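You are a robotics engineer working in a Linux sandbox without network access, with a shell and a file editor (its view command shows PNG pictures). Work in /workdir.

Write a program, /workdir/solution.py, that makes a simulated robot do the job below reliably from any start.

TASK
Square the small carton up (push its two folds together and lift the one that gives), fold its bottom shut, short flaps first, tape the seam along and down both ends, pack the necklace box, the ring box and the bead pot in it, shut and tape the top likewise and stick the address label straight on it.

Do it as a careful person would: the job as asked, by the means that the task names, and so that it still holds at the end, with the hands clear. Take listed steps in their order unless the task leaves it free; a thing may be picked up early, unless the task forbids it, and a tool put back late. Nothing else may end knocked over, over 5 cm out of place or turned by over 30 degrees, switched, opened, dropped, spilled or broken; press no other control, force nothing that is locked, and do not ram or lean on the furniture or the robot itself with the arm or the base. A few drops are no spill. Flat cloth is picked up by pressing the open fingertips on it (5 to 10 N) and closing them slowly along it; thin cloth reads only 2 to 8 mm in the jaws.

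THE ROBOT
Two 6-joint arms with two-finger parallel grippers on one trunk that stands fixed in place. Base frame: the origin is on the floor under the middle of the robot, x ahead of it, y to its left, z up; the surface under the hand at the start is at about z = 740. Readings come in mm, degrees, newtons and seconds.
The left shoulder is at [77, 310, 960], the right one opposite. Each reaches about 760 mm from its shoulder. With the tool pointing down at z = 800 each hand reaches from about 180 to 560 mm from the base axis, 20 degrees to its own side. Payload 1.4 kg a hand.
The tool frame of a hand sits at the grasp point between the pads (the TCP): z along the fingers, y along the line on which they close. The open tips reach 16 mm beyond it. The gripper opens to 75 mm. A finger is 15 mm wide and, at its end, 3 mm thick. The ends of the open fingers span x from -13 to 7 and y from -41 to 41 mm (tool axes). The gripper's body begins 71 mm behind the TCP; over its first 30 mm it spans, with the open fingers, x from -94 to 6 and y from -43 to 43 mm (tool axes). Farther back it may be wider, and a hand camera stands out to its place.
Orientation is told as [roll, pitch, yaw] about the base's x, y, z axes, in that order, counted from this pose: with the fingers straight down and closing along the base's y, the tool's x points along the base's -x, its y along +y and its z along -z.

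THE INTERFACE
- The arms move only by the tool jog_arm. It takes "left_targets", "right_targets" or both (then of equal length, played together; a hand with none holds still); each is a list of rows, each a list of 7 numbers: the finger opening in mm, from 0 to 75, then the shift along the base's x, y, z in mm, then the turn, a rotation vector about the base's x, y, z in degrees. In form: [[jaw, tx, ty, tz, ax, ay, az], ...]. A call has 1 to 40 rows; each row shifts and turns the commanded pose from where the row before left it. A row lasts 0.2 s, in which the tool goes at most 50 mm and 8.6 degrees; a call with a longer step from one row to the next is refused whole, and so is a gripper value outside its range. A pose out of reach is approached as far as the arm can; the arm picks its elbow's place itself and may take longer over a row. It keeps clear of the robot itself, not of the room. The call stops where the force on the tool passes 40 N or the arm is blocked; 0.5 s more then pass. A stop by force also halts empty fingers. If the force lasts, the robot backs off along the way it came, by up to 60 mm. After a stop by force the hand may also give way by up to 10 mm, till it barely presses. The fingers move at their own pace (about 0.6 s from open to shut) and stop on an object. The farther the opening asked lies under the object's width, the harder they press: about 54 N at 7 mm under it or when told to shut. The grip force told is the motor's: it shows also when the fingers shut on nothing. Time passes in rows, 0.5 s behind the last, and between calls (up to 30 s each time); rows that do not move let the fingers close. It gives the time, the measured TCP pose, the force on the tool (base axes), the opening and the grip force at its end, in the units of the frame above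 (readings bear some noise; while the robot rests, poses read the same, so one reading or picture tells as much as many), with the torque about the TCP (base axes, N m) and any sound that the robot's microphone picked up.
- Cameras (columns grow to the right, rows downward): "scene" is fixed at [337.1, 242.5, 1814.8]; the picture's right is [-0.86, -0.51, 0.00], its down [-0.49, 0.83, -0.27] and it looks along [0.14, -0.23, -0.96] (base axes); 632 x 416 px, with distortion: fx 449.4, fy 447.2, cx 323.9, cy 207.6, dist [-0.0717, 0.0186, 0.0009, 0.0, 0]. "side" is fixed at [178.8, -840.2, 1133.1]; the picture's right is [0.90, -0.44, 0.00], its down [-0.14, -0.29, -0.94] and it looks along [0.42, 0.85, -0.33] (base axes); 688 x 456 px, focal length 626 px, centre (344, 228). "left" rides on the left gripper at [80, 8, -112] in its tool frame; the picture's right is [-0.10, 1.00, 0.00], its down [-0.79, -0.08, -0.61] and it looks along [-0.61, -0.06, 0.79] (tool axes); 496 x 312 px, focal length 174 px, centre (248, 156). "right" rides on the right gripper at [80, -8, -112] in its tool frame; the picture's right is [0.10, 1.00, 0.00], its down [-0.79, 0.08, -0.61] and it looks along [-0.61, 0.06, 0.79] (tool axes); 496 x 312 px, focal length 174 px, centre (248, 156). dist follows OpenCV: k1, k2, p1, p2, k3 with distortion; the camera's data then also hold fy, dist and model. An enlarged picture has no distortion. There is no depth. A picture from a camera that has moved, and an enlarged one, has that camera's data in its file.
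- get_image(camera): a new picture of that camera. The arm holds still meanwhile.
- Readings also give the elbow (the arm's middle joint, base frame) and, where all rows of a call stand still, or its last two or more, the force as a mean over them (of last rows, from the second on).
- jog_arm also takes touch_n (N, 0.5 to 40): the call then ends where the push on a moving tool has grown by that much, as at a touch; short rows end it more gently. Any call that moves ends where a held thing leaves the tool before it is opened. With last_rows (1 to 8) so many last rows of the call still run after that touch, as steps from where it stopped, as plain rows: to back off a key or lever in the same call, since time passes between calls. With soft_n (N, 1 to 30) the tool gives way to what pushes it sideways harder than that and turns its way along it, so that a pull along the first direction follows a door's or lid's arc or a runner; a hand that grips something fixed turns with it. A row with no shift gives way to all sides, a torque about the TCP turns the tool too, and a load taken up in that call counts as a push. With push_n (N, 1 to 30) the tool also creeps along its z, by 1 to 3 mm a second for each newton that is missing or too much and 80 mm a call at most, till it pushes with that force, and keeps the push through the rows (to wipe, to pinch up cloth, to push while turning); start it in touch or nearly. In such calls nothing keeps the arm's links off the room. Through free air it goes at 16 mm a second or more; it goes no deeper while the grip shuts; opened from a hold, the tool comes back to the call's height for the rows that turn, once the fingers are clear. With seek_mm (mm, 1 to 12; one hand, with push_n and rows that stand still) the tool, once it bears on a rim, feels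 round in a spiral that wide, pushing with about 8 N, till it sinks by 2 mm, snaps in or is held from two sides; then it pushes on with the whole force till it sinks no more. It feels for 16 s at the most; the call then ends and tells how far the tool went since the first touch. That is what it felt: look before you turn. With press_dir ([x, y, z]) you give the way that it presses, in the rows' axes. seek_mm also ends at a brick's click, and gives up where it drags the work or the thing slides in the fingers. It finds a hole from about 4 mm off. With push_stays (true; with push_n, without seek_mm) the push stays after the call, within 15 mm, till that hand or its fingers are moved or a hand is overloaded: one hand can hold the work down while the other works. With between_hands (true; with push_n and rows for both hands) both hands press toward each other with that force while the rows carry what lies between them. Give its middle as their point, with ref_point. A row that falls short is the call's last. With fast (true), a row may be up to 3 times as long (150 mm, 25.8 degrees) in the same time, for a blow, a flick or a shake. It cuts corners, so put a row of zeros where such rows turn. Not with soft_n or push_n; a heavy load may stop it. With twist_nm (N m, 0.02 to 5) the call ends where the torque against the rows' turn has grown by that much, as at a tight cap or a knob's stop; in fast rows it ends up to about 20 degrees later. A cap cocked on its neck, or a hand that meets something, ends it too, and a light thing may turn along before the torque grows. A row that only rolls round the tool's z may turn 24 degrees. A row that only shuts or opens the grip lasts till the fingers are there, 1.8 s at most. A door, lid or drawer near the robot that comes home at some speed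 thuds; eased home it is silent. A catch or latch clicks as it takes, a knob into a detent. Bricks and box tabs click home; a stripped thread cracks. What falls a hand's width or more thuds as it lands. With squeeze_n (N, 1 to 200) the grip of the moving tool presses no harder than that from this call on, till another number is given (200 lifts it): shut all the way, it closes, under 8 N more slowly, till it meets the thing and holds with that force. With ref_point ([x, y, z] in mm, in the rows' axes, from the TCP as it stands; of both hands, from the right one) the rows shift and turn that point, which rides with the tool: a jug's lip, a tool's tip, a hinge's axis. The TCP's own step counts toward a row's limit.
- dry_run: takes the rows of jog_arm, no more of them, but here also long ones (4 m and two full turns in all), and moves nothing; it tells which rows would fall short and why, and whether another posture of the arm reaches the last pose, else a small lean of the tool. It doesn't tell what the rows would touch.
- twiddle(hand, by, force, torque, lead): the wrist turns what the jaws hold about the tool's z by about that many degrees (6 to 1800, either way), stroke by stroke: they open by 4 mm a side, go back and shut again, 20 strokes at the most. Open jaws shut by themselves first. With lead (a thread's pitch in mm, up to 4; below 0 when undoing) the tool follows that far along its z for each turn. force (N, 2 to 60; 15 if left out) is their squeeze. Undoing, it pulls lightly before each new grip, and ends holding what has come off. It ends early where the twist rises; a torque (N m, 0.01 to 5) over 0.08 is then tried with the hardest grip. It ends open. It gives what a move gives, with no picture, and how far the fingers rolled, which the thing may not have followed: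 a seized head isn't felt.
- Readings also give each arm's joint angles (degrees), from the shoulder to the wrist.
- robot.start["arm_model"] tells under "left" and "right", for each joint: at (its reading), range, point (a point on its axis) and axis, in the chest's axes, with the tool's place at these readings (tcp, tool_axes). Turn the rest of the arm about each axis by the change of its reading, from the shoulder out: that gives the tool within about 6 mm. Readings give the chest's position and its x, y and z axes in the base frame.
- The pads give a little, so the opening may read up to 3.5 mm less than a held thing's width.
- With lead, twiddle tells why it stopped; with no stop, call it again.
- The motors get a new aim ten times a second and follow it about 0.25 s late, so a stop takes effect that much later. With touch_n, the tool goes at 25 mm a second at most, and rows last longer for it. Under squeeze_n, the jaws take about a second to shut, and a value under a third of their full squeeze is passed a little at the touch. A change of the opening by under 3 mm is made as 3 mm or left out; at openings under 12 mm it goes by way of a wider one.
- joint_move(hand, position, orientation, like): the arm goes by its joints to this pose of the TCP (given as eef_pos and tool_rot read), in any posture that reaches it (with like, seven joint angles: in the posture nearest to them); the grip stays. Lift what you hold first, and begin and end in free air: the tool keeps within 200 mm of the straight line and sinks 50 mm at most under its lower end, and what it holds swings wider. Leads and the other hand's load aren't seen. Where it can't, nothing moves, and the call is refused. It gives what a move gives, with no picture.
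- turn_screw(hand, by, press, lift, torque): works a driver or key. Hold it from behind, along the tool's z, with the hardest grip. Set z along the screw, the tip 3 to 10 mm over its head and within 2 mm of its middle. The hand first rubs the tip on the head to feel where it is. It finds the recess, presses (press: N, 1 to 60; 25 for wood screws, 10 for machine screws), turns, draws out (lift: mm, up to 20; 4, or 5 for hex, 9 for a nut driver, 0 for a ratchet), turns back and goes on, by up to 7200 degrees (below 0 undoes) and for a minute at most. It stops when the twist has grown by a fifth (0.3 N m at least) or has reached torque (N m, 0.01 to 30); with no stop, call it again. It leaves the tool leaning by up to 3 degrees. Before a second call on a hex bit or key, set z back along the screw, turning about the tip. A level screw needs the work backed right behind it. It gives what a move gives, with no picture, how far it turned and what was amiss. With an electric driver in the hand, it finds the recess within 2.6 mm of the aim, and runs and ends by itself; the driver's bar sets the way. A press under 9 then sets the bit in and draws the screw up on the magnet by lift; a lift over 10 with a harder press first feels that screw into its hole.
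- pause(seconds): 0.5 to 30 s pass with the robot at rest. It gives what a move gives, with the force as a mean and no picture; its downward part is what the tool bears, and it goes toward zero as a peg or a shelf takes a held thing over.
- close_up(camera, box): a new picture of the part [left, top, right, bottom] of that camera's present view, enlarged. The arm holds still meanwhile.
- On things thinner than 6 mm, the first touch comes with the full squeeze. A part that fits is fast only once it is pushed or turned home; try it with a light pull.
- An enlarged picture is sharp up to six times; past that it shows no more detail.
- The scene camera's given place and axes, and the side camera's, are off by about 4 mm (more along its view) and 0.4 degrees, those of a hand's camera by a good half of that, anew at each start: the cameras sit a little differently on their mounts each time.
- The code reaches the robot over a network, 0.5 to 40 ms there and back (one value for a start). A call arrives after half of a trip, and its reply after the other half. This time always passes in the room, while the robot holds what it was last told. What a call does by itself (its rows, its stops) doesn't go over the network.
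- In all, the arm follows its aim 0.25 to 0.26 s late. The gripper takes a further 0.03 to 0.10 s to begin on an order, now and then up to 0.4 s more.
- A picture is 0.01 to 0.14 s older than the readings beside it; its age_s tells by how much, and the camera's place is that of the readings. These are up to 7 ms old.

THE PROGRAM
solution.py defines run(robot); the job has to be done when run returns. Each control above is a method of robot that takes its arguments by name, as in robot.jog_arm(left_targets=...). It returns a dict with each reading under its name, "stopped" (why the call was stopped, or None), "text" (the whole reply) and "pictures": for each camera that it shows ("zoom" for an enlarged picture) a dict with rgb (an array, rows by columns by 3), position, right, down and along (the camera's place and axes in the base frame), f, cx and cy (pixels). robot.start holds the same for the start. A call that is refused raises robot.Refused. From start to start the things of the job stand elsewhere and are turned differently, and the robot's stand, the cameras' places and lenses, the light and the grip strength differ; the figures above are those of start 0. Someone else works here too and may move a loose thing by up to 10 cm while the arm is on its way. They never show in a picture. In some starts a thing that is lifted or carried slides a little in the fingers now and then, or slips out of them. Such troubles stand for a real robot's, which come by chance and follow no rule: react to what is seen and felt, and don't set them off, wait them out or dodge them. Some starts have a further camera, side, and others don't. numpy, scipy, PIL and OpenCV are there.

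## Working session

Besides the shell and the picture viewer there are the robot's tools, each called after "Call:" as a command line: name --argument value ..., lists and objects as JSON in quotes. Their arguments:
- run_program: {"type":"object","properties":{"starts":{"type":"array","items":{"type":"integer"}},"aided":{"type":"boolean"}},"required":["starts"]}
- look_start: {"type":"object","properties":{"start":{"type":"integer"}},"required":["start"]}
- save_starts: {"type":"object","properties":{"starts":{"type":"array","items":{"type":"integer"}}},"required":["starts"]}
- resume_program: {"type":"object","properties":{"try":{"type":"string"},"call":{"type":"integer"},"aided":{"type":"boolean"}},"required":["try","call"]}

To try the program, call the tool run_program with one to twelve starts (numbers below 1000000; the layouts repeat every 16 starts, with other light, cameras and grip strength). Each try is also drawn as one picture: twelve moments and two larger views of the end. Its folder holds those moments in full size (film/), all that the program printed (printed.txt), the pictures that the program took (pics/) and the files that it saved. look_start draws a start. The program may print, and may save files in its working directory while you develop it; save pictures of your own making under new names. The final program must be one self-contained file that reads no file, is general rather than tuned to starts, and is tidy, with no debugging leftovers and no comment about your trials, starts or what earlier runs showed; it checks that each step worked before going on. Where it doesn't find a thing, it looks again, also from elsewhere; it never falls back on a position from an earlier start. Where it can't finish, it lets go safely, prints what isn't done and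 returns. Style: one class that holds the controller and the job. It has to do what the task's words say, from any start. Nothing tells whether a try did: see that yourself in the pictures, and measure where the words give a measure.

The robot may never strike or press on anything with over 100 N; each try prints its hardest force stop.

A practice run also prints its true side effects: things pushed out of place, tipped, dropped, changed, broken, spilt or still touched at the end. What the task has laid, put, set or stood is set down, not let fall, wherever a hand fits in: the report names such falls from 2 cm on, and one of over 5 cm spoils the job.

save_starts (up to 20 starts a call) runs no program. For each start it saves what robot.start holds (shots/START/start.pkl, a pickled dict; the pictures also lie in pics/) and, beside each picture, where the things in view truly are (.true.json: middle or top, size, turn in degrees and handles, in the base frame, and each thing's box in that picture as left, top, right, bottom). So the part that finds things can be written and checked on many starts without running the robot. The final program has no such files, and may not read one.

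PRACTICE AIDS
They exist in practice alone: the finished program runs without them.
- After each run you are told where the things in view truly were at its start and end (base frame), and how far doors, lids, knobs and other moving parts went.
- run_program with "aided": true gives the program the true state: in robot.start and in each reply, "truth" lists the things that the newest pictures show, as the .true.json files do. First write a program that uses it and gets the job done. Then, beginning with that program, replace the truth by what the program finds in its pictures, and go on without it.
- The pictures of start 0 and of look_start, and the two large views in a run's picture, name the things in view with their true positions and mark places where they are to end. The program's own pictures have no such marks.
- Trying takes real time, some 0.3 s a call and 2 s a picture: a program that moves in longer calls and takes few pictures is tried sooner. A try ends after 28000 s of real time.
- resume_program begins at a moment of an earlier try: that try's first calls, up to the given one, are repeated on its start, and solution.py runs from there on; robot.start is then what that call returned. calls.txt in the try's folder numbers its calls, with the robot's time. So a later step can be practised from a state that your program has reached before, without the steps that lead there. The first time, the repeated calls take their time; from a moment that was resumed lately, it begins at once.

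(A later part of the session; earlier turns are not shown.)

```bash
cd /workdir && cat src/60_tape.py src/55_pack.py
```

```text
    # ---------------------------------------------------------------- the tape gun
    # A grip is the tool's pose in the gun's frame.

    @staticmethod
    def gun_grip(slant, side, along, roll=0):
        """A grip from above across the handle; if the gun is rolled off its plate, the fingers keep behind that."""
        return vec(along - 22, 0, 30) if roll else vec(along, 9, 30), turn(X, -roll) @ axes(vec(sin(slant), cos(slant), 0), side * X)

    @staticmethod
    def gun_way(grip, roller, G, push=NONE, weight=4.7, jaw=0.0):
        """The way that brings the gun's frame to a pose, bears its weight and pushes with the roller."""
        p = roller + G @ grip[0]
        torque = np.cross(roller - p, push) + np.cross(roller + G @ vec(-130, 0, 45) - p, weight * Z)
        return Way(p, G @ grip[1], jaw, push + weight * Z, torque / 1000)

    def gun_ease(self, grip, pose):
        """How easily the gun is taken up or laid down with a grip."""
        way = self.gun_way(grip, *gun_frame(pose), jaw=55)
        if self.hand_points("right", *way[:3])[:, 2].min() < TABLE:
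            return -1
        ways, others = [way._replace(p=way.p + by) for by in (NONE, 70 * Z, -60 * way.R[:, 2])], self.others("tape gun")
        return min(self.ease("right", ways, others), self.gap(spine("right", self.joints("right", ways[2]))[14:], others) - 55)

    def gun_ready(self, pose, need=4):
        """Whether the gun would lie out of the carton's way, and so that it can be taken up for taping."""
        return not pose[3] and pose[1] < -482 - 7 * need and self.gun_ease(self.gun_grip(*TAPING_GRIP), pose) > need

    def ready_place(self, home):
        """Such a pose that is near the gun's own place."""
        changes = sorted(map(np.array, product((0, -25, -50, 25), range(-175, 51, 25), range(-90, 91, 5), (0,), (0,))), key=norm)
        return next((home + change for change in changes if self.gun_ready(home + change, 9)), home)

    def hold_gun(self, grip):
        self.grip = grip
        self.held["right"] = (np.vstack([part[::1 + len(part) // 20] for part in GUN[2:5]]) - grip[0]) @ grip[1]

    def lift_gun(self, plan):
        """Grip the gun and lift it; plan(pose) gives the grip and where it is to go, or None. Gives its pose and that goal."""
        def way(pose):
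            if not (planned := plan(pose)):
                raise Trouble("the tape gun has been moved")
            return self.gun_way(planned[0], *gun_frame(pose), weight=0, jaw=55), planned[1]

        goal = self.pick("right", "tape gun", way)
        pose = self.taken["right"][1]
        self.gun_home = pose.copy() if self.gun_home is None else self.gun_home
        (roller, G), (p, R) = gun_frame(pose), self.pose("right")
        lean = nearest(heading((R[:, 1] @ G)[1:]), 0, 90)           # the handle settles flat between the pads
        self.hold_gun(((p - roller) @ G, turn(X, -lean) @ G.T @ R))
        self.go("right", self.gun_way(self.grip, *gun_frame(pose, 30)), speed=60)
        return pose, goal

    def follow_gun(self):
        """See with the hand's camera whether the gun has slid in the fingers, and go on with the grip as it is now."""
        view, (p, R) = self.look("right"), self.pose("right")
        free = silhouette(view, [p + grown(part, 5) @ R.T for part in hand_parts(self.width("right"))[:3]]) == 0

        def slid(change):
            return self.grip[0] + change[:3], turn(change[3:]) @ self.grip[1]

        def shape(change):
            place, T = slid(change)
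            return [p + (part - place) @ T @ R.T for part in GUN]

        change = np.zeros(6)
        for blurs in (10, 7, 4), (4, 2, 1):
            sight = view, gun_colour(view), free & (silhouette(view, shape(change)) > 0)
            change, _, misfit = fit([sight], shape, change, (10, 6, 2, 1, 1, 6), blurs, shades=KINDS["tape gun"].shades)
        log('      t#in hand', change, misfit, (shape(change)[2] - shape(0 * change)[2]).mean(axis=0) @ R @ self.grip[1].T)
        change[2:5] = 0
        if misfit < 0.1 and norm(shape(change)[2] - shape(0 * change)[2]).max() > 8:
            self.hold_gun(slid(change)); log('SLID', change, misfit)

    def carry_gun(self, *poses):
        """Carry the heavy gun close over the table through some poses, unless something is in the way."""
        poses = np.array(poses)
        poses[:, 2] = nearest(poses[:, 2], 140 if self.grip[1][0, 0] > 0 else -40)       # the turn that the wrist can make
        line = [pose for a, b in zip(poses, poses[1:]) for pose in np.linspace(a, b, int(norm((b - a) / (40, 40, 8, 8, 8))) + 2)[1:]]
        *via, goal = [self.gun_way(self.grip, *gun_frame(pose, 30)) for pose in line or poses]
        self.travel("right", goal, via=via)

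    def lay_gun(self, *poses):
        """Carry the gun through some poses and let go of it in the last one."""
        pose = poses[-1]
        self.carry_gun(*poses)
        self.follow_gun()
        self.go("right", self.gun_way(self.grip, *gun_frame(pose, 10)), speed=60)
        self.go("right", self.gun_way(self.grip, *gun_frame(pose), weight=1), speed=25, rest=1)
        self.let_go("right", 55)
        self.know("tape gun", (*pose[:3], *min(KINDS["tape gun"].rests, key=lambda rest: abs(nearest(rest[0] - pose[3], 0)))))
        self.go("right", self.shifted("right", -60 * self.way["right"].R[:, 2]), speed=80)

    def gun_plan(self, place, pose):
        """A grip and a goal that bring the gun to the pose place(home), or as far towards it as the wrist allows.

        One that has fallen with its plate up is first stood on its edge."""
        if pose[3]:
            places = sorted(grid((430, 490, 550), (-480, -540, -600), pose[2] + np.arange(-160, 181, 20)), key=lambda at: norm(at - pose[:3]))
            goals = [vec(*at, roll, -8) for roll in (270, 262) for at in places]
            goals = [goal for goal in goals if self.vacant("tape gun", goal, 50) and self.vacant("tape gun", self.toppled(goal, 1), 40)]
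        else:
            goal = place(pose if self.gun_home is None else self.gun_home)
            goals = [goal + vec(0, 0, short, 0, 0) for short in sorted(range(-160, 181, 20), key=abs)]
        for need in 7, 2:
            grips = [grip for grip in (self.gun_grip(*style, pose[3]) for style in GUN_GRIPS) if self.gun_ease(grip, pose) > need]
            for goal, grip in product(goals, grips):
                if self.gun_ease(grip, goal) > need:
                    return grip, goal
        return None

    def fingertips(self, *points):
        """Tool axes with which the right hand's fingertips reach some points, having brought them over the first."""
        R = self.reaching("right", [*points, points[0] + Z * 60], grasp_axes(unit((vec(60, -300, 0) - points[0]) * vec(1, 1, 0)), -8))
        self.travel("right", touch(points[0] + Z * 60, R))
        return R

    @staticmethod
    def toppled(pose, side):
        """Where a gun that stands on its edge comes to lie, if it falls on its plate (side 1) or the other way."""
        return vec(*pose[:2] + side * 85 * gun_frame(pose)[1][:2, 1], pose[2], *KINDS["tape gun"].rests[side < 0])

    def topple_gun(self):
        """Push the gun off its edge, on to its plate if there is room for that."""
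        pose = self.poses["tape gun"]
        side = max((1, -1), key=lambda side: self.vacant("tape gun", self.toppled(pose, side), 0))
        top, push = gun(pose)[4].mean(axis=0) + Z * 38, side * gun_frame(pose)[1][:, 1]
        points = top - push * 60, top + push * 35, top + push * 35 + Z * 60
        R = self.fingertips(*points)
        self.go("right", [touch(point, R) for point in points], speed=60)
        self.know("tape gun", self.toppled(pose, side))

    def tow_gun(self, plan):
        """Press the fingertips on the gun and drag it to where there is a plan for it."""
        pose, others = self.poses["tape gun"], self.others("tape gun")
        roller, G = gun_frame(pose)
        top = vec(*(roller + G @ vec(-130, 0, 45))[:2], np.vstack(gun(pose))[:, 2].max())

        def gap(shift):
            return self.gap(np.vstack(gun(pose)) + shift, others)

        places = sorted(grid(range(350, 591, 40), range(-630, -269, 40), (0,)), key=lambda place: norm(place[:2] - GUN_ROUTE[0][:2]))
        for shift in (place - vec(*pose[:2], 0) for place in places):
            goal = pose + vec(*shift, 0, 0)
            if self.vacant("tape gun", goal, 40) and min(map(gap, np.linspace(NONE, shift))) > min(gap(NONE) - 1, 20) and plan(goal):
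                break
        else:
            raise Trouble("the tape gun is out of reach")
        log('tow', pose, goal)
        R = self.fingertips(top, top + shift)
        self.go("right", [touch(top + Z * 10, R), touch(top, R, 0, -6 * Z)], speed=40, rest=1)
        self.go("right", [touch(top + by, R, 0, 3.5 * unit(shift + 1e-3) - 6 * Z) for by in (NONE, shift)], speed=60, rest=1)
        self.know("tape gun", goal)
        self.go("right", [touch(top + shift, R, 0, -6 * Z), touch(top + shift, R), touch(top + shift + Z * 50, R)], speed=60)

    def move_gun(self, place):
        """Bring the gun one step nearer to lying in the pose place(home)."""
        plan, pose = partial(self.gun_plan, place), self.poses["tape gun"]
        if abs(pose[3]) == 90:
            self.topple_gun()
        elif plan(pose):
            self.lay_gun(*self.lift_gun(plan))
        else:
            self.tow_gun(plan)
        self.park("right")
        self.hunt("tape gun", self.poses["tape gun"])

    def tape_seam(self):
        """Lay the tape up the right end, along the seam and down the left end, while the left hand holds the carton."""
        middle, seam, across = self.rim(), *self.frame()[1:]
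        aside = 0.0

        def roller(along, up, pitch, push=0.0, down=0.0):
            G = np.column_stack([seam * cos(pitch) - Z * sin(pitch), across, seam * sin(pitch) + Z * cos(pitch)])
            return self.gun_way(self.grip, middle + seam * along + across * aside + Z * up, G, seam * push - Z * down)

        def run(*step, left=None, speed=40):
            """Move the gun; gives where the roller has got to, and steers it back to the seam."""
            nonlocal aside
            self.follow_gun()
            self.move(left, roller(*step), speed=speed, rest=1)
            p, R = self.pose("right")
            along, off, up = (p - R @ self.grip[1].T @ self.grip[0] - middle) @ np.column_stack([seam, across, Z])
            aside = np.clip(aside - 0.4 * off, -10, 10); self.note_tape(f'{vec(*step)} {aside:.1f}', vec(along, off, up))
            return along, up

        def hold(up, jaw, down=0.0, brace=0.0, off=0.0, lean=0.0):
            R = turn(seam, -lean) @ axes(seam * sin(41) - Z * cos(41), -seam)
            return touch(middle + seam * 10 + across * off + Z * up, R, jaw, seam * brace - Z * down)

        def beside(up, down=0.0, brace=0.0):
            R = turn(seam, -44) @ turn(across, -28) @ turn(Z, -21) @ axes(-Z, -seam)
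            return touch(middle - seam * 28 + across * 52 + Z * up, R, 0, seam * brace - Z * down)

        self.travel("left", hold(85, 75, off=11, lean=14))
        route = [self.lift_gun(lambda pose: self.gun_ready(pose, 1) and (self.gun_grip(*TAPING_GRIP), None))[0], *GUN_ROUTE]
        self.carry_gun(*route, vec(*(middle + seam * 207)[:2], heading(seam) + 270, 0, 90))
        self.follow_gun()
        self.approach(hold(85, 75, off=11, lean=14), roller(155, -46, 92))
        self.go("left", [hold(59, 75, off=11, lean=14), hold(59, 75, lean=14), hold(46, 75),      # one finger outside each flap
                         hold(20, 75, 6), hold(12, 50, 8), hold(0, 40, 11)], speed=50, rest=1)
        self.go("left", hold(0, 40, 15), speed=25, rest=1)
        run(135, -46, 92)
        run(122, -46, 92)
        run(115.5, -46, 92, speed=25)
        run(115.5, -46, 92, -5, left=hold(0, 40, 15, 2))
        wall = run(115.5, -18, 90, -5, -1)[0]
        for up, push in ((-11, 3.5), (-5, 3), *((up, 2.5) for up in range(0, 33, 4))):
            reached = run(wall, up, 88, -push, -1, left=hold(0, 40, 15, 0.4 * push))[0]
            if reached < wall - 16:
                break
        aside = 0.0
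        run(min(reached, wall - 20), 12, 88, -1, 4, left=hold(0, 40, 15, 1))
        run(60, 12, 88, -1, 8)
        self.go("left", [hold(0, 40), hold(30, 40), beside(30)], speed=100)
        self.go("left", [beside(5), beside(0, 14)], speed=40, rest=1)
        for along, pitch in ((30, 79), (0, 70), (-30, 59), (-55, 50)):
            run(along, 12, pitch, -1, 9)
        reached, top = run(-74, 12, 36, -1, 7)
        for along in range(-82, -140, -5):
            reached, up = run(along, 12, 36, -1, 6 if reached > -92 else 4.5)
            if up < top - 9:
                break
        aside = 0.0
        run(-115.5, -12, 36, 1.5, 1)
        run(-115.5, -14, 36, 6.5, 1, left=beside(0, 14, -2.5))
        run(-115.5, -29, 38, 6.5, 1)
        run(-115.5, -44, 42, 6.5, 1)
        run(-115.5, -44, 55, 5, 1)
        run(-115.5, -44, 55, left=beside(0, 14))
        run(-145, -44, 55)
        self.go("left", [beside(0), beside(40)], speed=100)
        self.expect(left=90, right=90, near=90, far=90)
        self.park("left")
        self.carry_gun(route[-1])
        self.lay_gun(*route[::-1])

    def tape(self):
        """Tape the seam that is up, and look whether the tape lies along all of it and down both ends."""
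        self.tape_seam()
        self.park("right")
        self.measure()
        middle, seam, across = self.rim(), *self.frame()[1:]

        def taped(view, line):
            """Tape is redder than the card beside it, or brighter where it shines."""
            sheet = line[:, None] + across * vec(-56, -48, -8, 0, 8, 48, 56)[:, None]
            red, light = (np.median(tone[:, 2:5], axis=1) - np.median(tone[:, (0, 1, 5, 6)], axis=1)
                          for tone in (sample(view, view.red, sheet), sample(view, view.light, sheet)))
            log('tape', ((red + 0.25 * np.maximum(light, 0)) * 100).round().astype(int))
            return (red + 0.25 * np.maximum(light, 0) < 0.03).sum() < 2

        whole = taped(self.overview(middle, 330), middle + seam * np.arange(-96, 97, 8)[:, None])
        for hand, side in SIDE.items():
            edge = middle - side * seam * 104
            view = self.look_at(hand, edge - Z * 30, 200, lambda way: 3 * side * (way.p + way.R @ LENS) @ seam, heights=(15, 25, 35, 45))
            whole &= taped(view, edge - Z * np.arange(9, 31, 3)[:, None])
            self.park(hand)
        if not whole:
            raise Trouble("the tape doesn't cover the seam and both ends")
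        self.seams += 1

    def pack(self, name):
        """Set one of the goods on the carton's floor with the right hand; the left one brings it within reach."""
        stow = GOODS[name]

        def grip(pose):
            return self.grips("right", name, pose, stow.depth, (stow.tilt,), (stow.offset,))[0]

        def plan(pose):
            room, way = grip(pose)
            if room < 1:
                raise Trouble(f"the {name} is out of reach")
            return way, way.p + way.R @ TIP - vec(*pose[:2], TABLE)

        def spots(pose):
            return [goal for goal in self.shared_spots(name, pose)[:90] if grip(goal)[0] > 8]

        if grip(self.poses[name])[0] < 4:
            if len(spots(self.poses[name])) < 8:
                self.clear_away(HANDOVER, but=name)
            self.shift(name, spots)
        self.park("left")
        height = self.pick("right", name, plan)[2]
        self.go("right", self.shifted("right", Z * 12), speed=60)
        middle, seam, across = self.frame()
        along = stow.along - stow.side * stow.offset

        def way(up, aside, lean, jaw=0.0):
            point = middle + seam * along + across * aside + Z * (8 + height + up)
            return touch(point, grasp_axes(stow.side * seam, stow.tilt, stow.side * lean), jaw)

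        path = ((192, 8, 16), (140, 8, 10), (90, 0.3 * stow.across, 2), (38, 0.4 * stow.across, 0),
                *((up, stow.across, stow.lean) for up in (33, 8)))
        self.travel("right", way(*path[0]), upright=True)
        self.confirm()
        self.go("right", way(*path[1]), speed=70)
        for _ in range(3):
            self.go("right", [way(*step) for step in path[2:]], speed=70, rest=1)
            self.go("right", way(0, *path[-1][1:])._replace(force=-Z), speed=30, rest=1)
            miss = self.tip("right") - self.way["right"].p - self.way["right"].R @ TIP; log('down', along, miss @ np.column_stack([seam, across, Z]))
            if miss[2] < 9:
                break
            self.go("right", [way(*step) for step in path[:1:-1]], speed=70)
            along -= 6 * np.sign(miss @ seam)           # the hand sits on a flap's edge, and its fingers swing to that side
        else:
            raise Trouble(f"the {name} doesn't get down to the carton's floor")
        jaw = self.width("right") + 10
        self.let_go("right", jaw)
        self.go("right", [way(*step, jaw) for step in path[::-1]], speed=90)
        if not self.packed_in(name):
            raise Trouble(f"the {name} isn't seen in the carton")

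    def packed_in(self, name):
        """Look into the carton for one of the goods, and note it if it is there."""
        x, y, yaw = self.poses["carton"][:3]
        kind, stow = KINDS[name], GOODS[name]
        view = self.look_at("right", vec(x, y, TABLE + 40), 300, heights=(82, 88))
        floor, mouth = placed([grid((-100, 100), (-70, 70), (z,)) for z in (8, 175)], x, y, yaw)

        def shape(pose, name=name):
            return [part + Z * 8 for part in KINDS[name].shape(pose)]

        others = [grown(part, 3) for other, pose in self.packed.items() for part in shape(pose, other)]
        known = view.free & (silhouette(view, [mouth]) > 0) & (silhouette(view, others) == 0)
        sight = view, kind.colour(view) * (1 - card_colour(view)), known
        place = placed([vec(stow.along, stow.across, 0)], x, y, yaw)[0][:2]
        guesses = [search(sight, shape, (*place, yaw, tilt), yaw + np.arange(-45, 46 + tilt, 15), [floor]) for tilt in (0, 90)]
        pose, _, misfit = min((fit([sight], shape, guess, (12, 12, 6)) for guess in guesses), key=lambda found: found[2])
        log('inside', name, (pose[:3] - (x, y, yaw)) @ turn(Z, yaw), pose[3], misfit)
        if misfit < 0.5:
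            self.packed[name] = pose
        return misfit < 0.5

    def recover(self, name):
        """Find a thing that has slipped out of the hand: in the open carton, or else on the table."""
        if not (name in GOODS and self.seams and self.poses["carton"][-1] and self.packed_in(name)):
            self.park("right")
            self.hunt(name)
```

```bash
cd /workdir && cat src/10_motion.py src/90_dev.py
```

```text
class Packer:
    def __init__(self, robot):
        self.robot = robot
        self.read = dict(robot.start)
        self.scene = robot.start["pictures"]["scene"]
        self.scene_error = NONE                                     # how far the scene camera is taken to be off its given place
        self.skew = {hand: np.zeros(12) for hand in SIDE}
        self.held = {hand: np.zeros((0, 3)) for hand in SIDE}       # points of what a hand carries, in its frame
        self.poses, self.things = {}, {}                            # what stands on the table, and blocks around it
        self.taken = {}                                             # for a hand: what it carries, from where, and the way there
        self.gun_home = self.grip = self.pinch = None               # where the tape gun lay; how it and the label are held
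        self.rolling = None                                         # the place for rolling the carton over
        self.former = None                                          # the carton's pose before the last step
        self.fussy = False                                          # whether, after a failure, it has to stand more exactly
        self.surveyed, self.seams, self.packed, self.labelled = False, 0, {}, False        # how far the job has got
        self.creased = set()                                        # the flaps that have been bent, each with its end's number
        self.top = None                                             # the table top's outline
        self.tints = {}                                             # the table top's colour in each camera
        self.asked, self.way = {}, {}                               # the pose asked of each arm, and what it is meant to give
        self.adrift = set()                                         # the arms whose asked pose is only roughly known
        for hand in SIDE:
            self.take_over(hand, min(75.0, self.read[hand + "_width"]))

    # ---------------------------------------------------------------- moving

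    def call(self, name, **arguments):
        reply = getattr(self.robot, name)(**arguments)
        self.read.update(reply)
        return reply

    def reading(self, hand):
        turned = Rotation.from_euler("xyz", self.read[hand + "_tool_rot"], degrees=True).as_matrix()
        return np.array(self.read[hand + "_eef_pos"], float), turned @ DOWN

    def place(self, hand, q):
        """Where the tool truly is when the motors read these angles."""
        p, R = chain(hand, q + self.skew[hand][:6])[2:]
        return p + self.skew[hand][6:9], R

    def joints(self, hand, way):
        """The motors' angles that truly bring the tool to a way."""
        return joints_for(hand, way.p - self.skew[hand][6:9], way.R) - self.skew[hand][:6]

    def pose(self, hand):
        return self.place(hand, joints_for(hand, *self.reading(hand)))

    def tip(self, hand, at=TIP):
        p, R = self.pose(hand)
        return p + R @ at

    def width(self, hand):
        return self.read[hand + "_width"]

    def strayed(self, hand):
        """Whether something keeps the hand from its way."""
        return norm(self.pose(hand)[0] - self.way[hand].p) > 35

    def take_over(self, hand, jaw):
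        """Go on from where the hand is, as the robot does after a stop."""
        self.asked[hand] = self.reading(hand)
        self.way[hand] = Way(*self.pose(hand), jaw, NONE, NONE)
        self.adrift.update(SIDE)

    def anchor(self, hand):
        """Rows only shift the asked pose, so name it outright once the hand is in free air again."""
        p, R = self.asked[hand]
        self.call("joint_move", hand=hand, position=p.tolist(), like=list(self.read[hand + "_joint angles"]),
                  orientation=Rotation.from_matrix(R @ DOWN).as_euler("xyz", degrees=True).tolist())
        self.adrift.remove(hand)

    def command(self, hand, way):
        """The pose to ask of the soft arm so that it comes to lie, and to push, as the way says."""
        q = self.joints(hand, way)
        points, hinges, p, _ = chain(hand, q)
        give = np.degrees((np.cross(hinges, p - points) @ way.force / 1000 + hinges @ way.torque) / STIFF)
        q = q + give * LAG / max(norm(chain(hand, q + give)[2] - p), LAG)
        wanted = chain(hand, q)[2]
        low, high = np.maximum(RANGE[:, 0] + 1.5, vec(-180, -180, BEND + 6, -180, -180, -180)), RANGE[:, 1] - 1.5
        for _ in range(3):                  # at a joint's end the others make up for the place
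            if (q >= low).all() and (q <= high).all():
                break
            q = np.clip(q, low, high)
            points, hinges, p, _ = chain(hand, q)
            slopes = np.radians(np.cross(hinges, p - points)).T * ((q > low) & (q < high))
            q = q + np.linalg.solve(slopes.T @ slopes + np.diag([1.0, 1, 1, 4, 4, 4]), slopes.T @ (wanted - p))
        return chain(hand, np.clip(q, low, high))[2:]

    def move(self, left=None, right=None, speed=200.0, spin=40.0, rest=0, **options):
        """Take the hands through their ways together, on straight lines."""
        plans = {hand: [ways] if isinstance(ways, Way) else list(ways)
                 for hand, ways in (("left", left), ("right", right)) if ways is not None}
        stations = {hand: [(self.way[hand], self.asked[hand])] for hand in plans}
        for k in range(max(map(len, plans.values()))):
            legs = {hand: (stations[hand][-1][0], plans[hand][min(k, len(plans[hand]) - 1)]) for hand in plans}
            seconds = max(max(norm(b.p - a.p) / speed, norm(turn_vector(b.R @ a.R.T)) / spin,
                              norm(self.command(hand, b)[0] - self.command(hand, a)[0]) / speed)
                          for hand, (a, b) in legs.items())
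            count = max(1, int(np.ceil(seconds / 0.2 - 1e-6)))
            for step in range(1, count + 1):
                self.add_station(stations, {hand: between(*legs[hand], step / count) for hand in plans})
        for line in stations.values():
            line += line[-1:] * rest
        for first in range(0, len(next(iter(stations.values()))) - 1, 40):
            self.play({hand: line[first:first + 41] for hand, line in stations.items()}, options)

    def go(self, hand, ways, **options):
        self.move(**{hand: ways}, **options)

    def add_station(self, stations, ways):
        """Append one step for each hand, cut into as many rows as the robot's limits ask for."""
        goals = {hand: self.command(hand, way) for hand, way in ways.items()}
        starts = {hand: stations[hand][-1][1] for hand in ways}
        steps = {hand: (goals[hand][0] - starts[hand][0], turn_vector(goals[hand][1] @ starts[hand][1].T)) for hand in ways}
        count = int(max(max(norm(shift) / 49, norm(twist) / 8.5) for shift, twist in steps.values())) + 1
        for hand, (shift, twist) in steps.items():
            p, R = starts[hand]
            stations[hand] += [(ways[hand], (p + shift * k / count, turn(twist, k / count) @ R)) for k in range(1, count + 1)]

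    def play(self, stations, options):
        rows = {hand + "_targets": [[float(way.jaw), *map(float, p - p0), *map(float, turn_vector(R @ R0.T))]
                                    for (_, (p0, R0)), (way, (p, R)) in zip(line, line[1:])]
                for hand, line in stations.items()}
        reply = self.call("jog_arm", **rows, **options)
        short = re.search(r"out of reach[^\n]*?row (\d+)", reply["text"])
        for hand, line in stations.items():
            self.way[hand], self.asked[hand] = line[min(int(short.group(1)), len(line) - 1) if short else -1]
            if reply["stopped"]:
                self.take_over(hand, self.way[hand].jaw)
        if reply["stopped"] or short:
            raise Trouble(f"an arm was stopped ({reply['stopped'] or 'out of reach'})")

    def shifted(self, hand, by=NONE, **changes):
        """The hand's present way, shifted and without its push."""
        return self.way[hand]._replace(**{"p": self.way[hand].p + by, "force": NONE, "torque": NONE, **changes})

    def settle(self, hand, way, at=TIP, within=1.5):
        """Go to a way through free air, and make up for what the joints' friction leaves over."""
        aim = way
        for _ in range(3):
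            self.go(hand, aim, speed=100, rest=1)
            miss = way.p + way.R @ at - self.tip(hand, at)
            if norm(miss) < within or norm(miss) > 15:
                break
            aim = aim._replace(p=aim.p + miss)
        return aim.p - way.p

    # ---------------------------------------------------------------- finding a path

    def hand_points(self, hand, p, R, jaw):
        return np.vstack([p + np.vstack([*hand_parts(jaw), self.held[hand]]) @ R.T, wrist_motor(hand, p, R)])

    def room(self, hand, q, jaw):
        """How far a posture keeps from each obstacle, less the distance that is wanted there."""
        other, way = OTHER[hand], self.way[OTHER[hand]]
        p, R = self.place(hand, q)
        points, theirs = np.vstack([self.hand_points(hand, p, R, jaw), p + TIPS @ R.T]), self.hand_points(other, *way[:3])
        arm, their_arm = spine(hand, q), spine(other, self.joints(other, way))
        return vec(*[min(outside(points, block) - 22, outside(arm[14:], block) - 55)
                     for block in sum(self.things.values(), ROOM)],
                   norm(arm[:, None] - their_arm).min() - 165, norm(points[:, None] - theirs).min() - 40,
                   norm(points[:, None] - their_arm).min() - 70, norm(theirs[:, None] - arm).min() - 70,
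                   norm(points[:, None] - arm[:14]).min() - 70, 3 * leeway(hand, q) - 9)

    def fits(self, hand, way):
        return self.room(hand, self.joints(hand, way), way.jaw).min() > 0

    def others(self, *names):
        return [other for other in self.things if other not in names]

    def gap(self, points, names):
        """How far some points keep from the named things."""
        return min([outside(points, block) for name in names for block in self.things.get(name, ())] + [100])

    def ease(self, hand, ways, names=()):
        """The least leeway of the arm, or the least gap between the hand and the named things, in some ways."""
        return min(min(leeway(hand, self.joints(hand, way)), self.gap(self.hand_points(hand, *way[:3]), names)) for way in ways)

    def reaching(self, hand, points, R):
        """Tool axes that are tilted outwards just enough to reach all of some points with the fingertips."""
        across = np.cross(unit((points[0] - vec(60, 300 * SIDE[hand], 0)) * vec(1, 1, 0)), Z)
        tilted = [turn(across, tilt) @ R for tilt in range(0, 46, 3)]
        return max(tilted, key=lambda R: min(self.ease(hand, [touch(point, R) for point in points]), 7))

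    def path(self, hand, goal, upright, via):
        """Ways that lead to a goal around all obstacles: those given, or others that turn the joints evenly."""
        start = self.way[hand]
        ends = [self.joints(hand, way) for way in (start, goal)]
        if leeway(hand, ends[1]) < 0:
            raise Trouble(f"the {hand} arm can't reach its goal")
        jaws = [self.width(hand)] * 2 if len(self.held[hand]) else [max(start.jaw, goal.jaw), goal.jaw]
        least = [np.minimum(self.room(hand, q, jaw), 0) - 3 for q, jaw in zip(ends, jaws)]

        def postures(knots, step):
            return [q for a, b in zip(knots, knots[1:]) for q in np.linspace(a, b, int(np.abs(b - a).max() / step) + 2)[1:]]

        def clear(q, slack):
            R = self.place(hand, q)[1]
            if upright and (R @ start.R.T)[2, 2] < cos(35):
                return False
            away = [np.abs(q - end).max() for end in ends]
            wanted = np.minimum(*[np.minimum(low + 0.8 * angle, 0) for low, angle in zip(least, away)])
            wanted[:-1] = np.minimum(wanted[:-1], -slack)
            return (self.room(hand, q, jaws[np.argmin(away)]) >= wanted).all()

        def raised(way, height, aside=NONE):
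            inward = unit((vec(60, 300 * SIDE[hand], 0) - way.p) * vec(1, 1, 0))
            return self.joints(hand, way._replace(p=way.p + aside + Z * height + inward * 0.4 * max(height - 80, 0)))

        if via and all(clear(self.joints(hand, way), 9) for way in via):
            return via
        if via: log('via blocked')
        random = np.random.default_rng(0)
        routes = [[]] + [[raised(start, a), raised(goal, b)] for a, b in product((0, 50, 110, 160, 210), repeat=2)]
        routes += [[raised(start, a, 60 * level(bearing)), raised(goal, b, 60 * level(bearing) * (b > 100))]
                   for a, b, bearing in product((80, 160, 220), (0, 50, 160), range(0, 360, 60))]
        routes += [[(ends[0] + ends[1]) / 2 + random.normal(size=6) * vec(15, 25, 25, 30, 25, 10) * (1 + k / 400)] for k in range(600)]
        routes += [[end + random.normal(size=6) * vec(15, 20, 20, 25, 20, 10) for end in ends] for _ in range(900)]
        routes = [[ends[0], *route, ends[1]] for route in routes]
        routes.sort(key=lambda knots: norm(np.diff(knots, axis=0) * vec(2, 2, 2, 1, 1, 0.5)).sum())
        for slack, knots in product((0, 9), routes):
            if all(clear(q, slack) for part in (knots[1:-1], postures(knots, 15), postures(knots, 3)) for q in part):
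                places = [self.place(hand, q) for q in postures(knots, 8)]
                return [between(start, goal, (k + 1) / len(places))._replace(p=p, R=R) for k, (p, R) in enumerate(places[:-1])]
        raise Trouble(f"no free path for the {hand} arm")

    def travel(self, hand, goal, upright=False, via=()):
        """Go to a way through free air; upright keeps the hand's load level."""
        self.go(hand, [*self.path(hand, goal, upright, via), goal], speed=240, spin=42)
        if self.strayed(hand):
            raise Trouble(f"the {hand} hand is caught on something")
        if hand in self.adrift:
            self.anchor(hand)

    def approach(self, left, right):
        """Bring both hands to their ways, one after the other."""
        goals = {"left": left, "right": right}
        first = max(SIDE, key=lambda hand: self.room(hand, self.joints(hand, goals[hand]), goals[hand].jaw)[-6:-2].min())
        if self.room(first, self.joints(first, goals[first]), goals[first].jaw)[-6:-2].min() < -20:
            self.park(OTHER[first])
        for hand in (first, OTHER[first]):
            self.travel(hand, goals[hand])
        self.confirm()

    def park(self, *hands):
        """Take hands out of the work's and the scene camera's way."""
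        for hand in hands:
            side = SIDE[hand]
            way = touch(vec(230, 540 * side, 990), turn(Z, 50 * side) @ turn(Y, -20) @ DOWN, 0 if len(self.held[hand]) else 75)
            if norm(way.p - self.way[hand].p) > 10:
                self.travel(hand, way)



# ======================================================================== development only
import os, pickle, json, warnings, time, traceback
warnings.simplefilter('ignore')
np.set_printoptions(precision=1, suppress=True, linewidth=200)
_log = open('log.txt', 'w')
def log(*a): print(*[round(float(x), 2) if isinstance(x, (float, np.floating)) else x for x in a], file=_log, flush=True)
class _P(pickle.Pickler):
    def persistent_id(self, o):
        if isinstance(o, type) and globals().get(o.__name__) is o and o.__module__ == Packer.__module__: return o.__name__
class _U(pickle.Unpickler):
    def persistent_load(self, n): return globals()[n]
VERBOSE = [False]; STOP = [None]; TRACE = [None]
class Halt(Exception): pass
class Dev(Packer):
    def __init__(self, robot):
        self.n = 0; self.truth = {}; self.cams = dict(robot.start.get('pictures') or {}); self.offset = None; self.misfit = 0
        if 'scene' not in self.cams: robot.start['pictures'] = {'scene': None}
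        super().__init__(robot); self.note(robot.start)
    def note(self, r):
        for t in r.get('truth') or []: self.truth[t['name']] = dict(t, n=self.n)
    def call(self, name, **kw):
        self.n += 1; r = super().call(name, **kw); self.note(r)
        if name == 'get_image': self.cams[kw['camera']] = r['pictures'][kw['camera']]
        if name == 'jog_arm':
            for l in r['text'].split('\n'):
                if l and not l.startswith(('time_s', 'left_', 'right_', 'chest', 'truth', 'stops so far')) and 'joints allow' not in l: log(f'   !#{self.n}', l[:230])
        return r
    def move(self, left=None, right=None, **kw):
        for h, ws in (('left', left), ('right', right)):
            for w in ([] if ws is None else [ws] if isinstance(ws, Way) else ws):
                q = self.joints(h, w); sl = leeway(h, q)
                if sl < 0.5: log(f'   IK#{self.n+1}', h, w.p, q, round(sl, 1))
        try: return super().move(left, right, **kw)
        finally:
            if VERBOSE[0]: self.show(hands=[h for h, w in (('left', left), ('right', right)) if w is not None])
            names = [f.name for f in traceback.extract_stack()]
            if TRACE[0] in names and not {'travel', *TRACE[1:]} & set(names): self.trace(f'#{self.n}')
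    def show(self, tag='', hands=SIDE):
        for h in hands:
            p, R = self.pose(h); w = self.way[h]
            log(f"#{self.n} {tag} {h[0]} tip={self.tip(h)} err={p+R@TIP-w.p-w.R@TIP} dr={np.linalg.norm(turn_vector(R@w.R.T)):.1f} F={-np.array(self.read[h+'_ft_force'])} want={w.force} w={self.read[h+'_width']} q={joints_for(h,*self.reading(h)).round()}")
    def pic(self, cam): return self.call('get_image', camera=cam)['pictures'][cam]
    def peek(self, cam, P, size):
        if cam not in self.cams: self.pic(cam)
        c = self.cams[cam]; d = P - c['position']; z = d @ c['along']; u = c['cx'] + c['f'] * (d @ c['right']) / z; v = c['cy'] + c['f'] * (d @ c['down']) / z
        k = c['f'] * size / 2 / z; H, W = c['rgb'].shape[:2]
        return self.call('close_up', camera=cam, box=[int(max(0, u - k * W / H)), int(max(0, v - k)), int(min(W, u + k * W / H)), int(min(H, v + k))])['pictures']['zoom']
    def ang(self):
        T = self.truth; g = lambda n: T.get('small carton ' + n, {}).get('now'); r = lambda e: ' '.join(str(None if g(x + e) is None else round(g(x + e))) for x in ('left', 'right', 'front', 'back'))
        return f"wall {g('left wall')} bot {r(' bottom flap')} top {r(' top flap')}"
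    def save(self, name, **kw):
        _P(open(f'/workdir/ck/{name}.pkl', 'wb')).dump(({k: v for k, v in self.__dict__.items() if k not in ('robot', 'last') and not callable(v)}, kw))
    def restore(self, name):
        d, kw = _U(open(f'/workdir/ck/{name}.pkl', 'rb')).load(); self.__dict__.update(d); g = self.poses.get('tape gun')
        if g is not None and len(g) == 3: self.know('tape gun', (*g, 0, 0))
        if self.gun_home is not None and len(self.gun_home) == 3: self.gun_home = vec(*self.gun_home, 0, 0)
        return kw
    def true_frame(self):
        T = {k[13:]: np.array(t['centre']) for k, t in self.truth.items() if k.startswith('small carton') and 'centre' in t and t['n'] == self.n}
        P = {k[13:]: np.array(t['pivot']) for k, t in self.truth.items() if k.endswith('flap') and t['n'] == self.n}
        M = {'': (0, 0, -71.7), 'back wall': (0, 0, 71.7), 'left wall': (-101.7, 0, 0), 'right wall': (101.7, 0, 0)}
        a = [M[k] for k in M if k in T]; b = [T[k] for k in M if k in T]
        for k, p in P.items():
            s, e, _ = k.split(); m = M['' if s == 'front' else s + ' wall']; a.append((m[0], (47 if s in ('left', 'right') else 50.5) * (1 if e == 'top' else -1), m[2])); b.append(p)
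        assert len(a) > 3
        a, b = np.array(a, float), np.array(b, float); R = Rotation.align_vectors(b - b.mean(0), a - a.mean(0))[0].as_matrix()
        return b.mean(0) - R @ a.mean(0), R[:, 0], R[:, 1]
    def measure_flat(self):
        super().measure_flat(); t = self.truth.get('small carton'); p = self.poses['flat carton']
        if t and self.offset is None: self.offset = (vec(*t['centre'][:2], 0), p - vec(*t['centre'][:2], nearest(t['yaw'], p[2], 180)))
    def centre_frame(self):
        super().centre_frame(); log('frame', self.scene_error)
        if self.offset: self.offset = (self.offset[0], self.offset[1] + self.scene_error)
    def true(self, name):
        t = self.truth[name]; o, d = self.offset
        return o + turn(Z, d[2]) @ (vec(*t['centre']) - o) + vec(*d[:2], 0), t.get('yaw', 0) + d[2]
    def overview(self, *a):
        v = super().overview(*a); self.last = v; return v
    def look(self, cam):
        v = super().look(cam); self.last = v; return v
    def trace(self, tag, *a):
        self.peek('side' if 'side' in self.cams else 'scene', self.things.get('carton', self.things.get('flat carton'))[0].p + Z * 20, 400)
        log(tag, self.ang(), *[self.tip(h) for h in SIDE], [(round(norm(self.asked[h][0]-self.reading(h)[0])), round(norm(vec(*self.read[h+'_ft_force'])))) for h in SIDE], *[np.array(x) for x in a])
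    def take(self, hand, name, pose):
        super().take(hand, name, pose); log(f'      t#{self.n} took', name, self.read[hand + '_width'], self.read[hand + '_grip_force'])
    def trace_label(self, tag, *a):
        if 'address label' not in self.truth: return
        t = self.truth['address label']; p, yaw = self.true('address label'); o, ex, f = self.frame()
        if t['n'] == self.n: log(f'#{self.n}', tag, (p - self.rim()) @ np.column_stack([ex, f, Z]), nearest(yaw + 90 - self.poses['carton'][2], 0, 180), t['tilt'], t['foot_top_z'], *a)
    def note_tape(self, tag, r):
        F = -vec(*self.read['right_ft_force']) - 4.7 * Z; _, ex, f = self.frame()
        log(f'      t#{self.n}', tag, r, 'F', vec(F @ ex, F @ f, F[2]))
    def measure(self):
        try: super().measure()
        finally:
            try:
                p, ex, up = self.true_frame(); o, d = self.offset; T = turn(Z, d[2]); t = vec(*(o + T @ (p - o) + vec(*d[:2], 0))[:2], nearest(heading(T @ ex), -60, 180))
            except Exception: t = ''
            log(f'   m#{self.n} {self.misfit:.2f}', self.poses.get('carton', vec()).round().astype(int), t, self.ang())
            v = self.last; pickle.dump((tuple(v._replace(red=v.red.astype(np.float16), yellow=v.yellow.astype(np.float16), light=v.light.astype(np.float16))), dict(self.poses), dict(self.truth), self.top), open(f'v{self.n:03d}.pkl', 'wb'))
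    def next_step(self):
        s = super().next_step(); self.save(f'{os.path.basename(os.getcwd())[:3]}_{start_no()}_{self.n}')
        log(f"STEP #{self.n} {self.read['time_s']:.0f}s", s and s[0])
        if s and STOP[0] and STOP[0] in s[0]: raise Halt()
        return s
    def attempt(self, action):
        def logged():
            try: action()
            except (Trouble, self.robot.Refused) as e:
                log(f'TROUBLE #{self.n}', e, [f'{f.name}:{f.lineno}' for f in traceback.extract_tb(e.__traceback__)][1:])
                if STOP[0] == 'trouble': raise Halt()
                raise
        return super().attempt(logged)
def start_no(): return os.getcwd().split('start')[-1]
def run(robot):
    c = Dev(robot); t = time.process_time()
    try: main(c, start_no())
    except Halt: pass
    except Exception as e: log(*[f'{f.name}:{f.lineno}' for f in traceback.extract_tb(e.__traceback__)], repr(e)[:300]); print('FAILED', repr(e)[:150])
    log('END cpu', time.process_time() - t)
```

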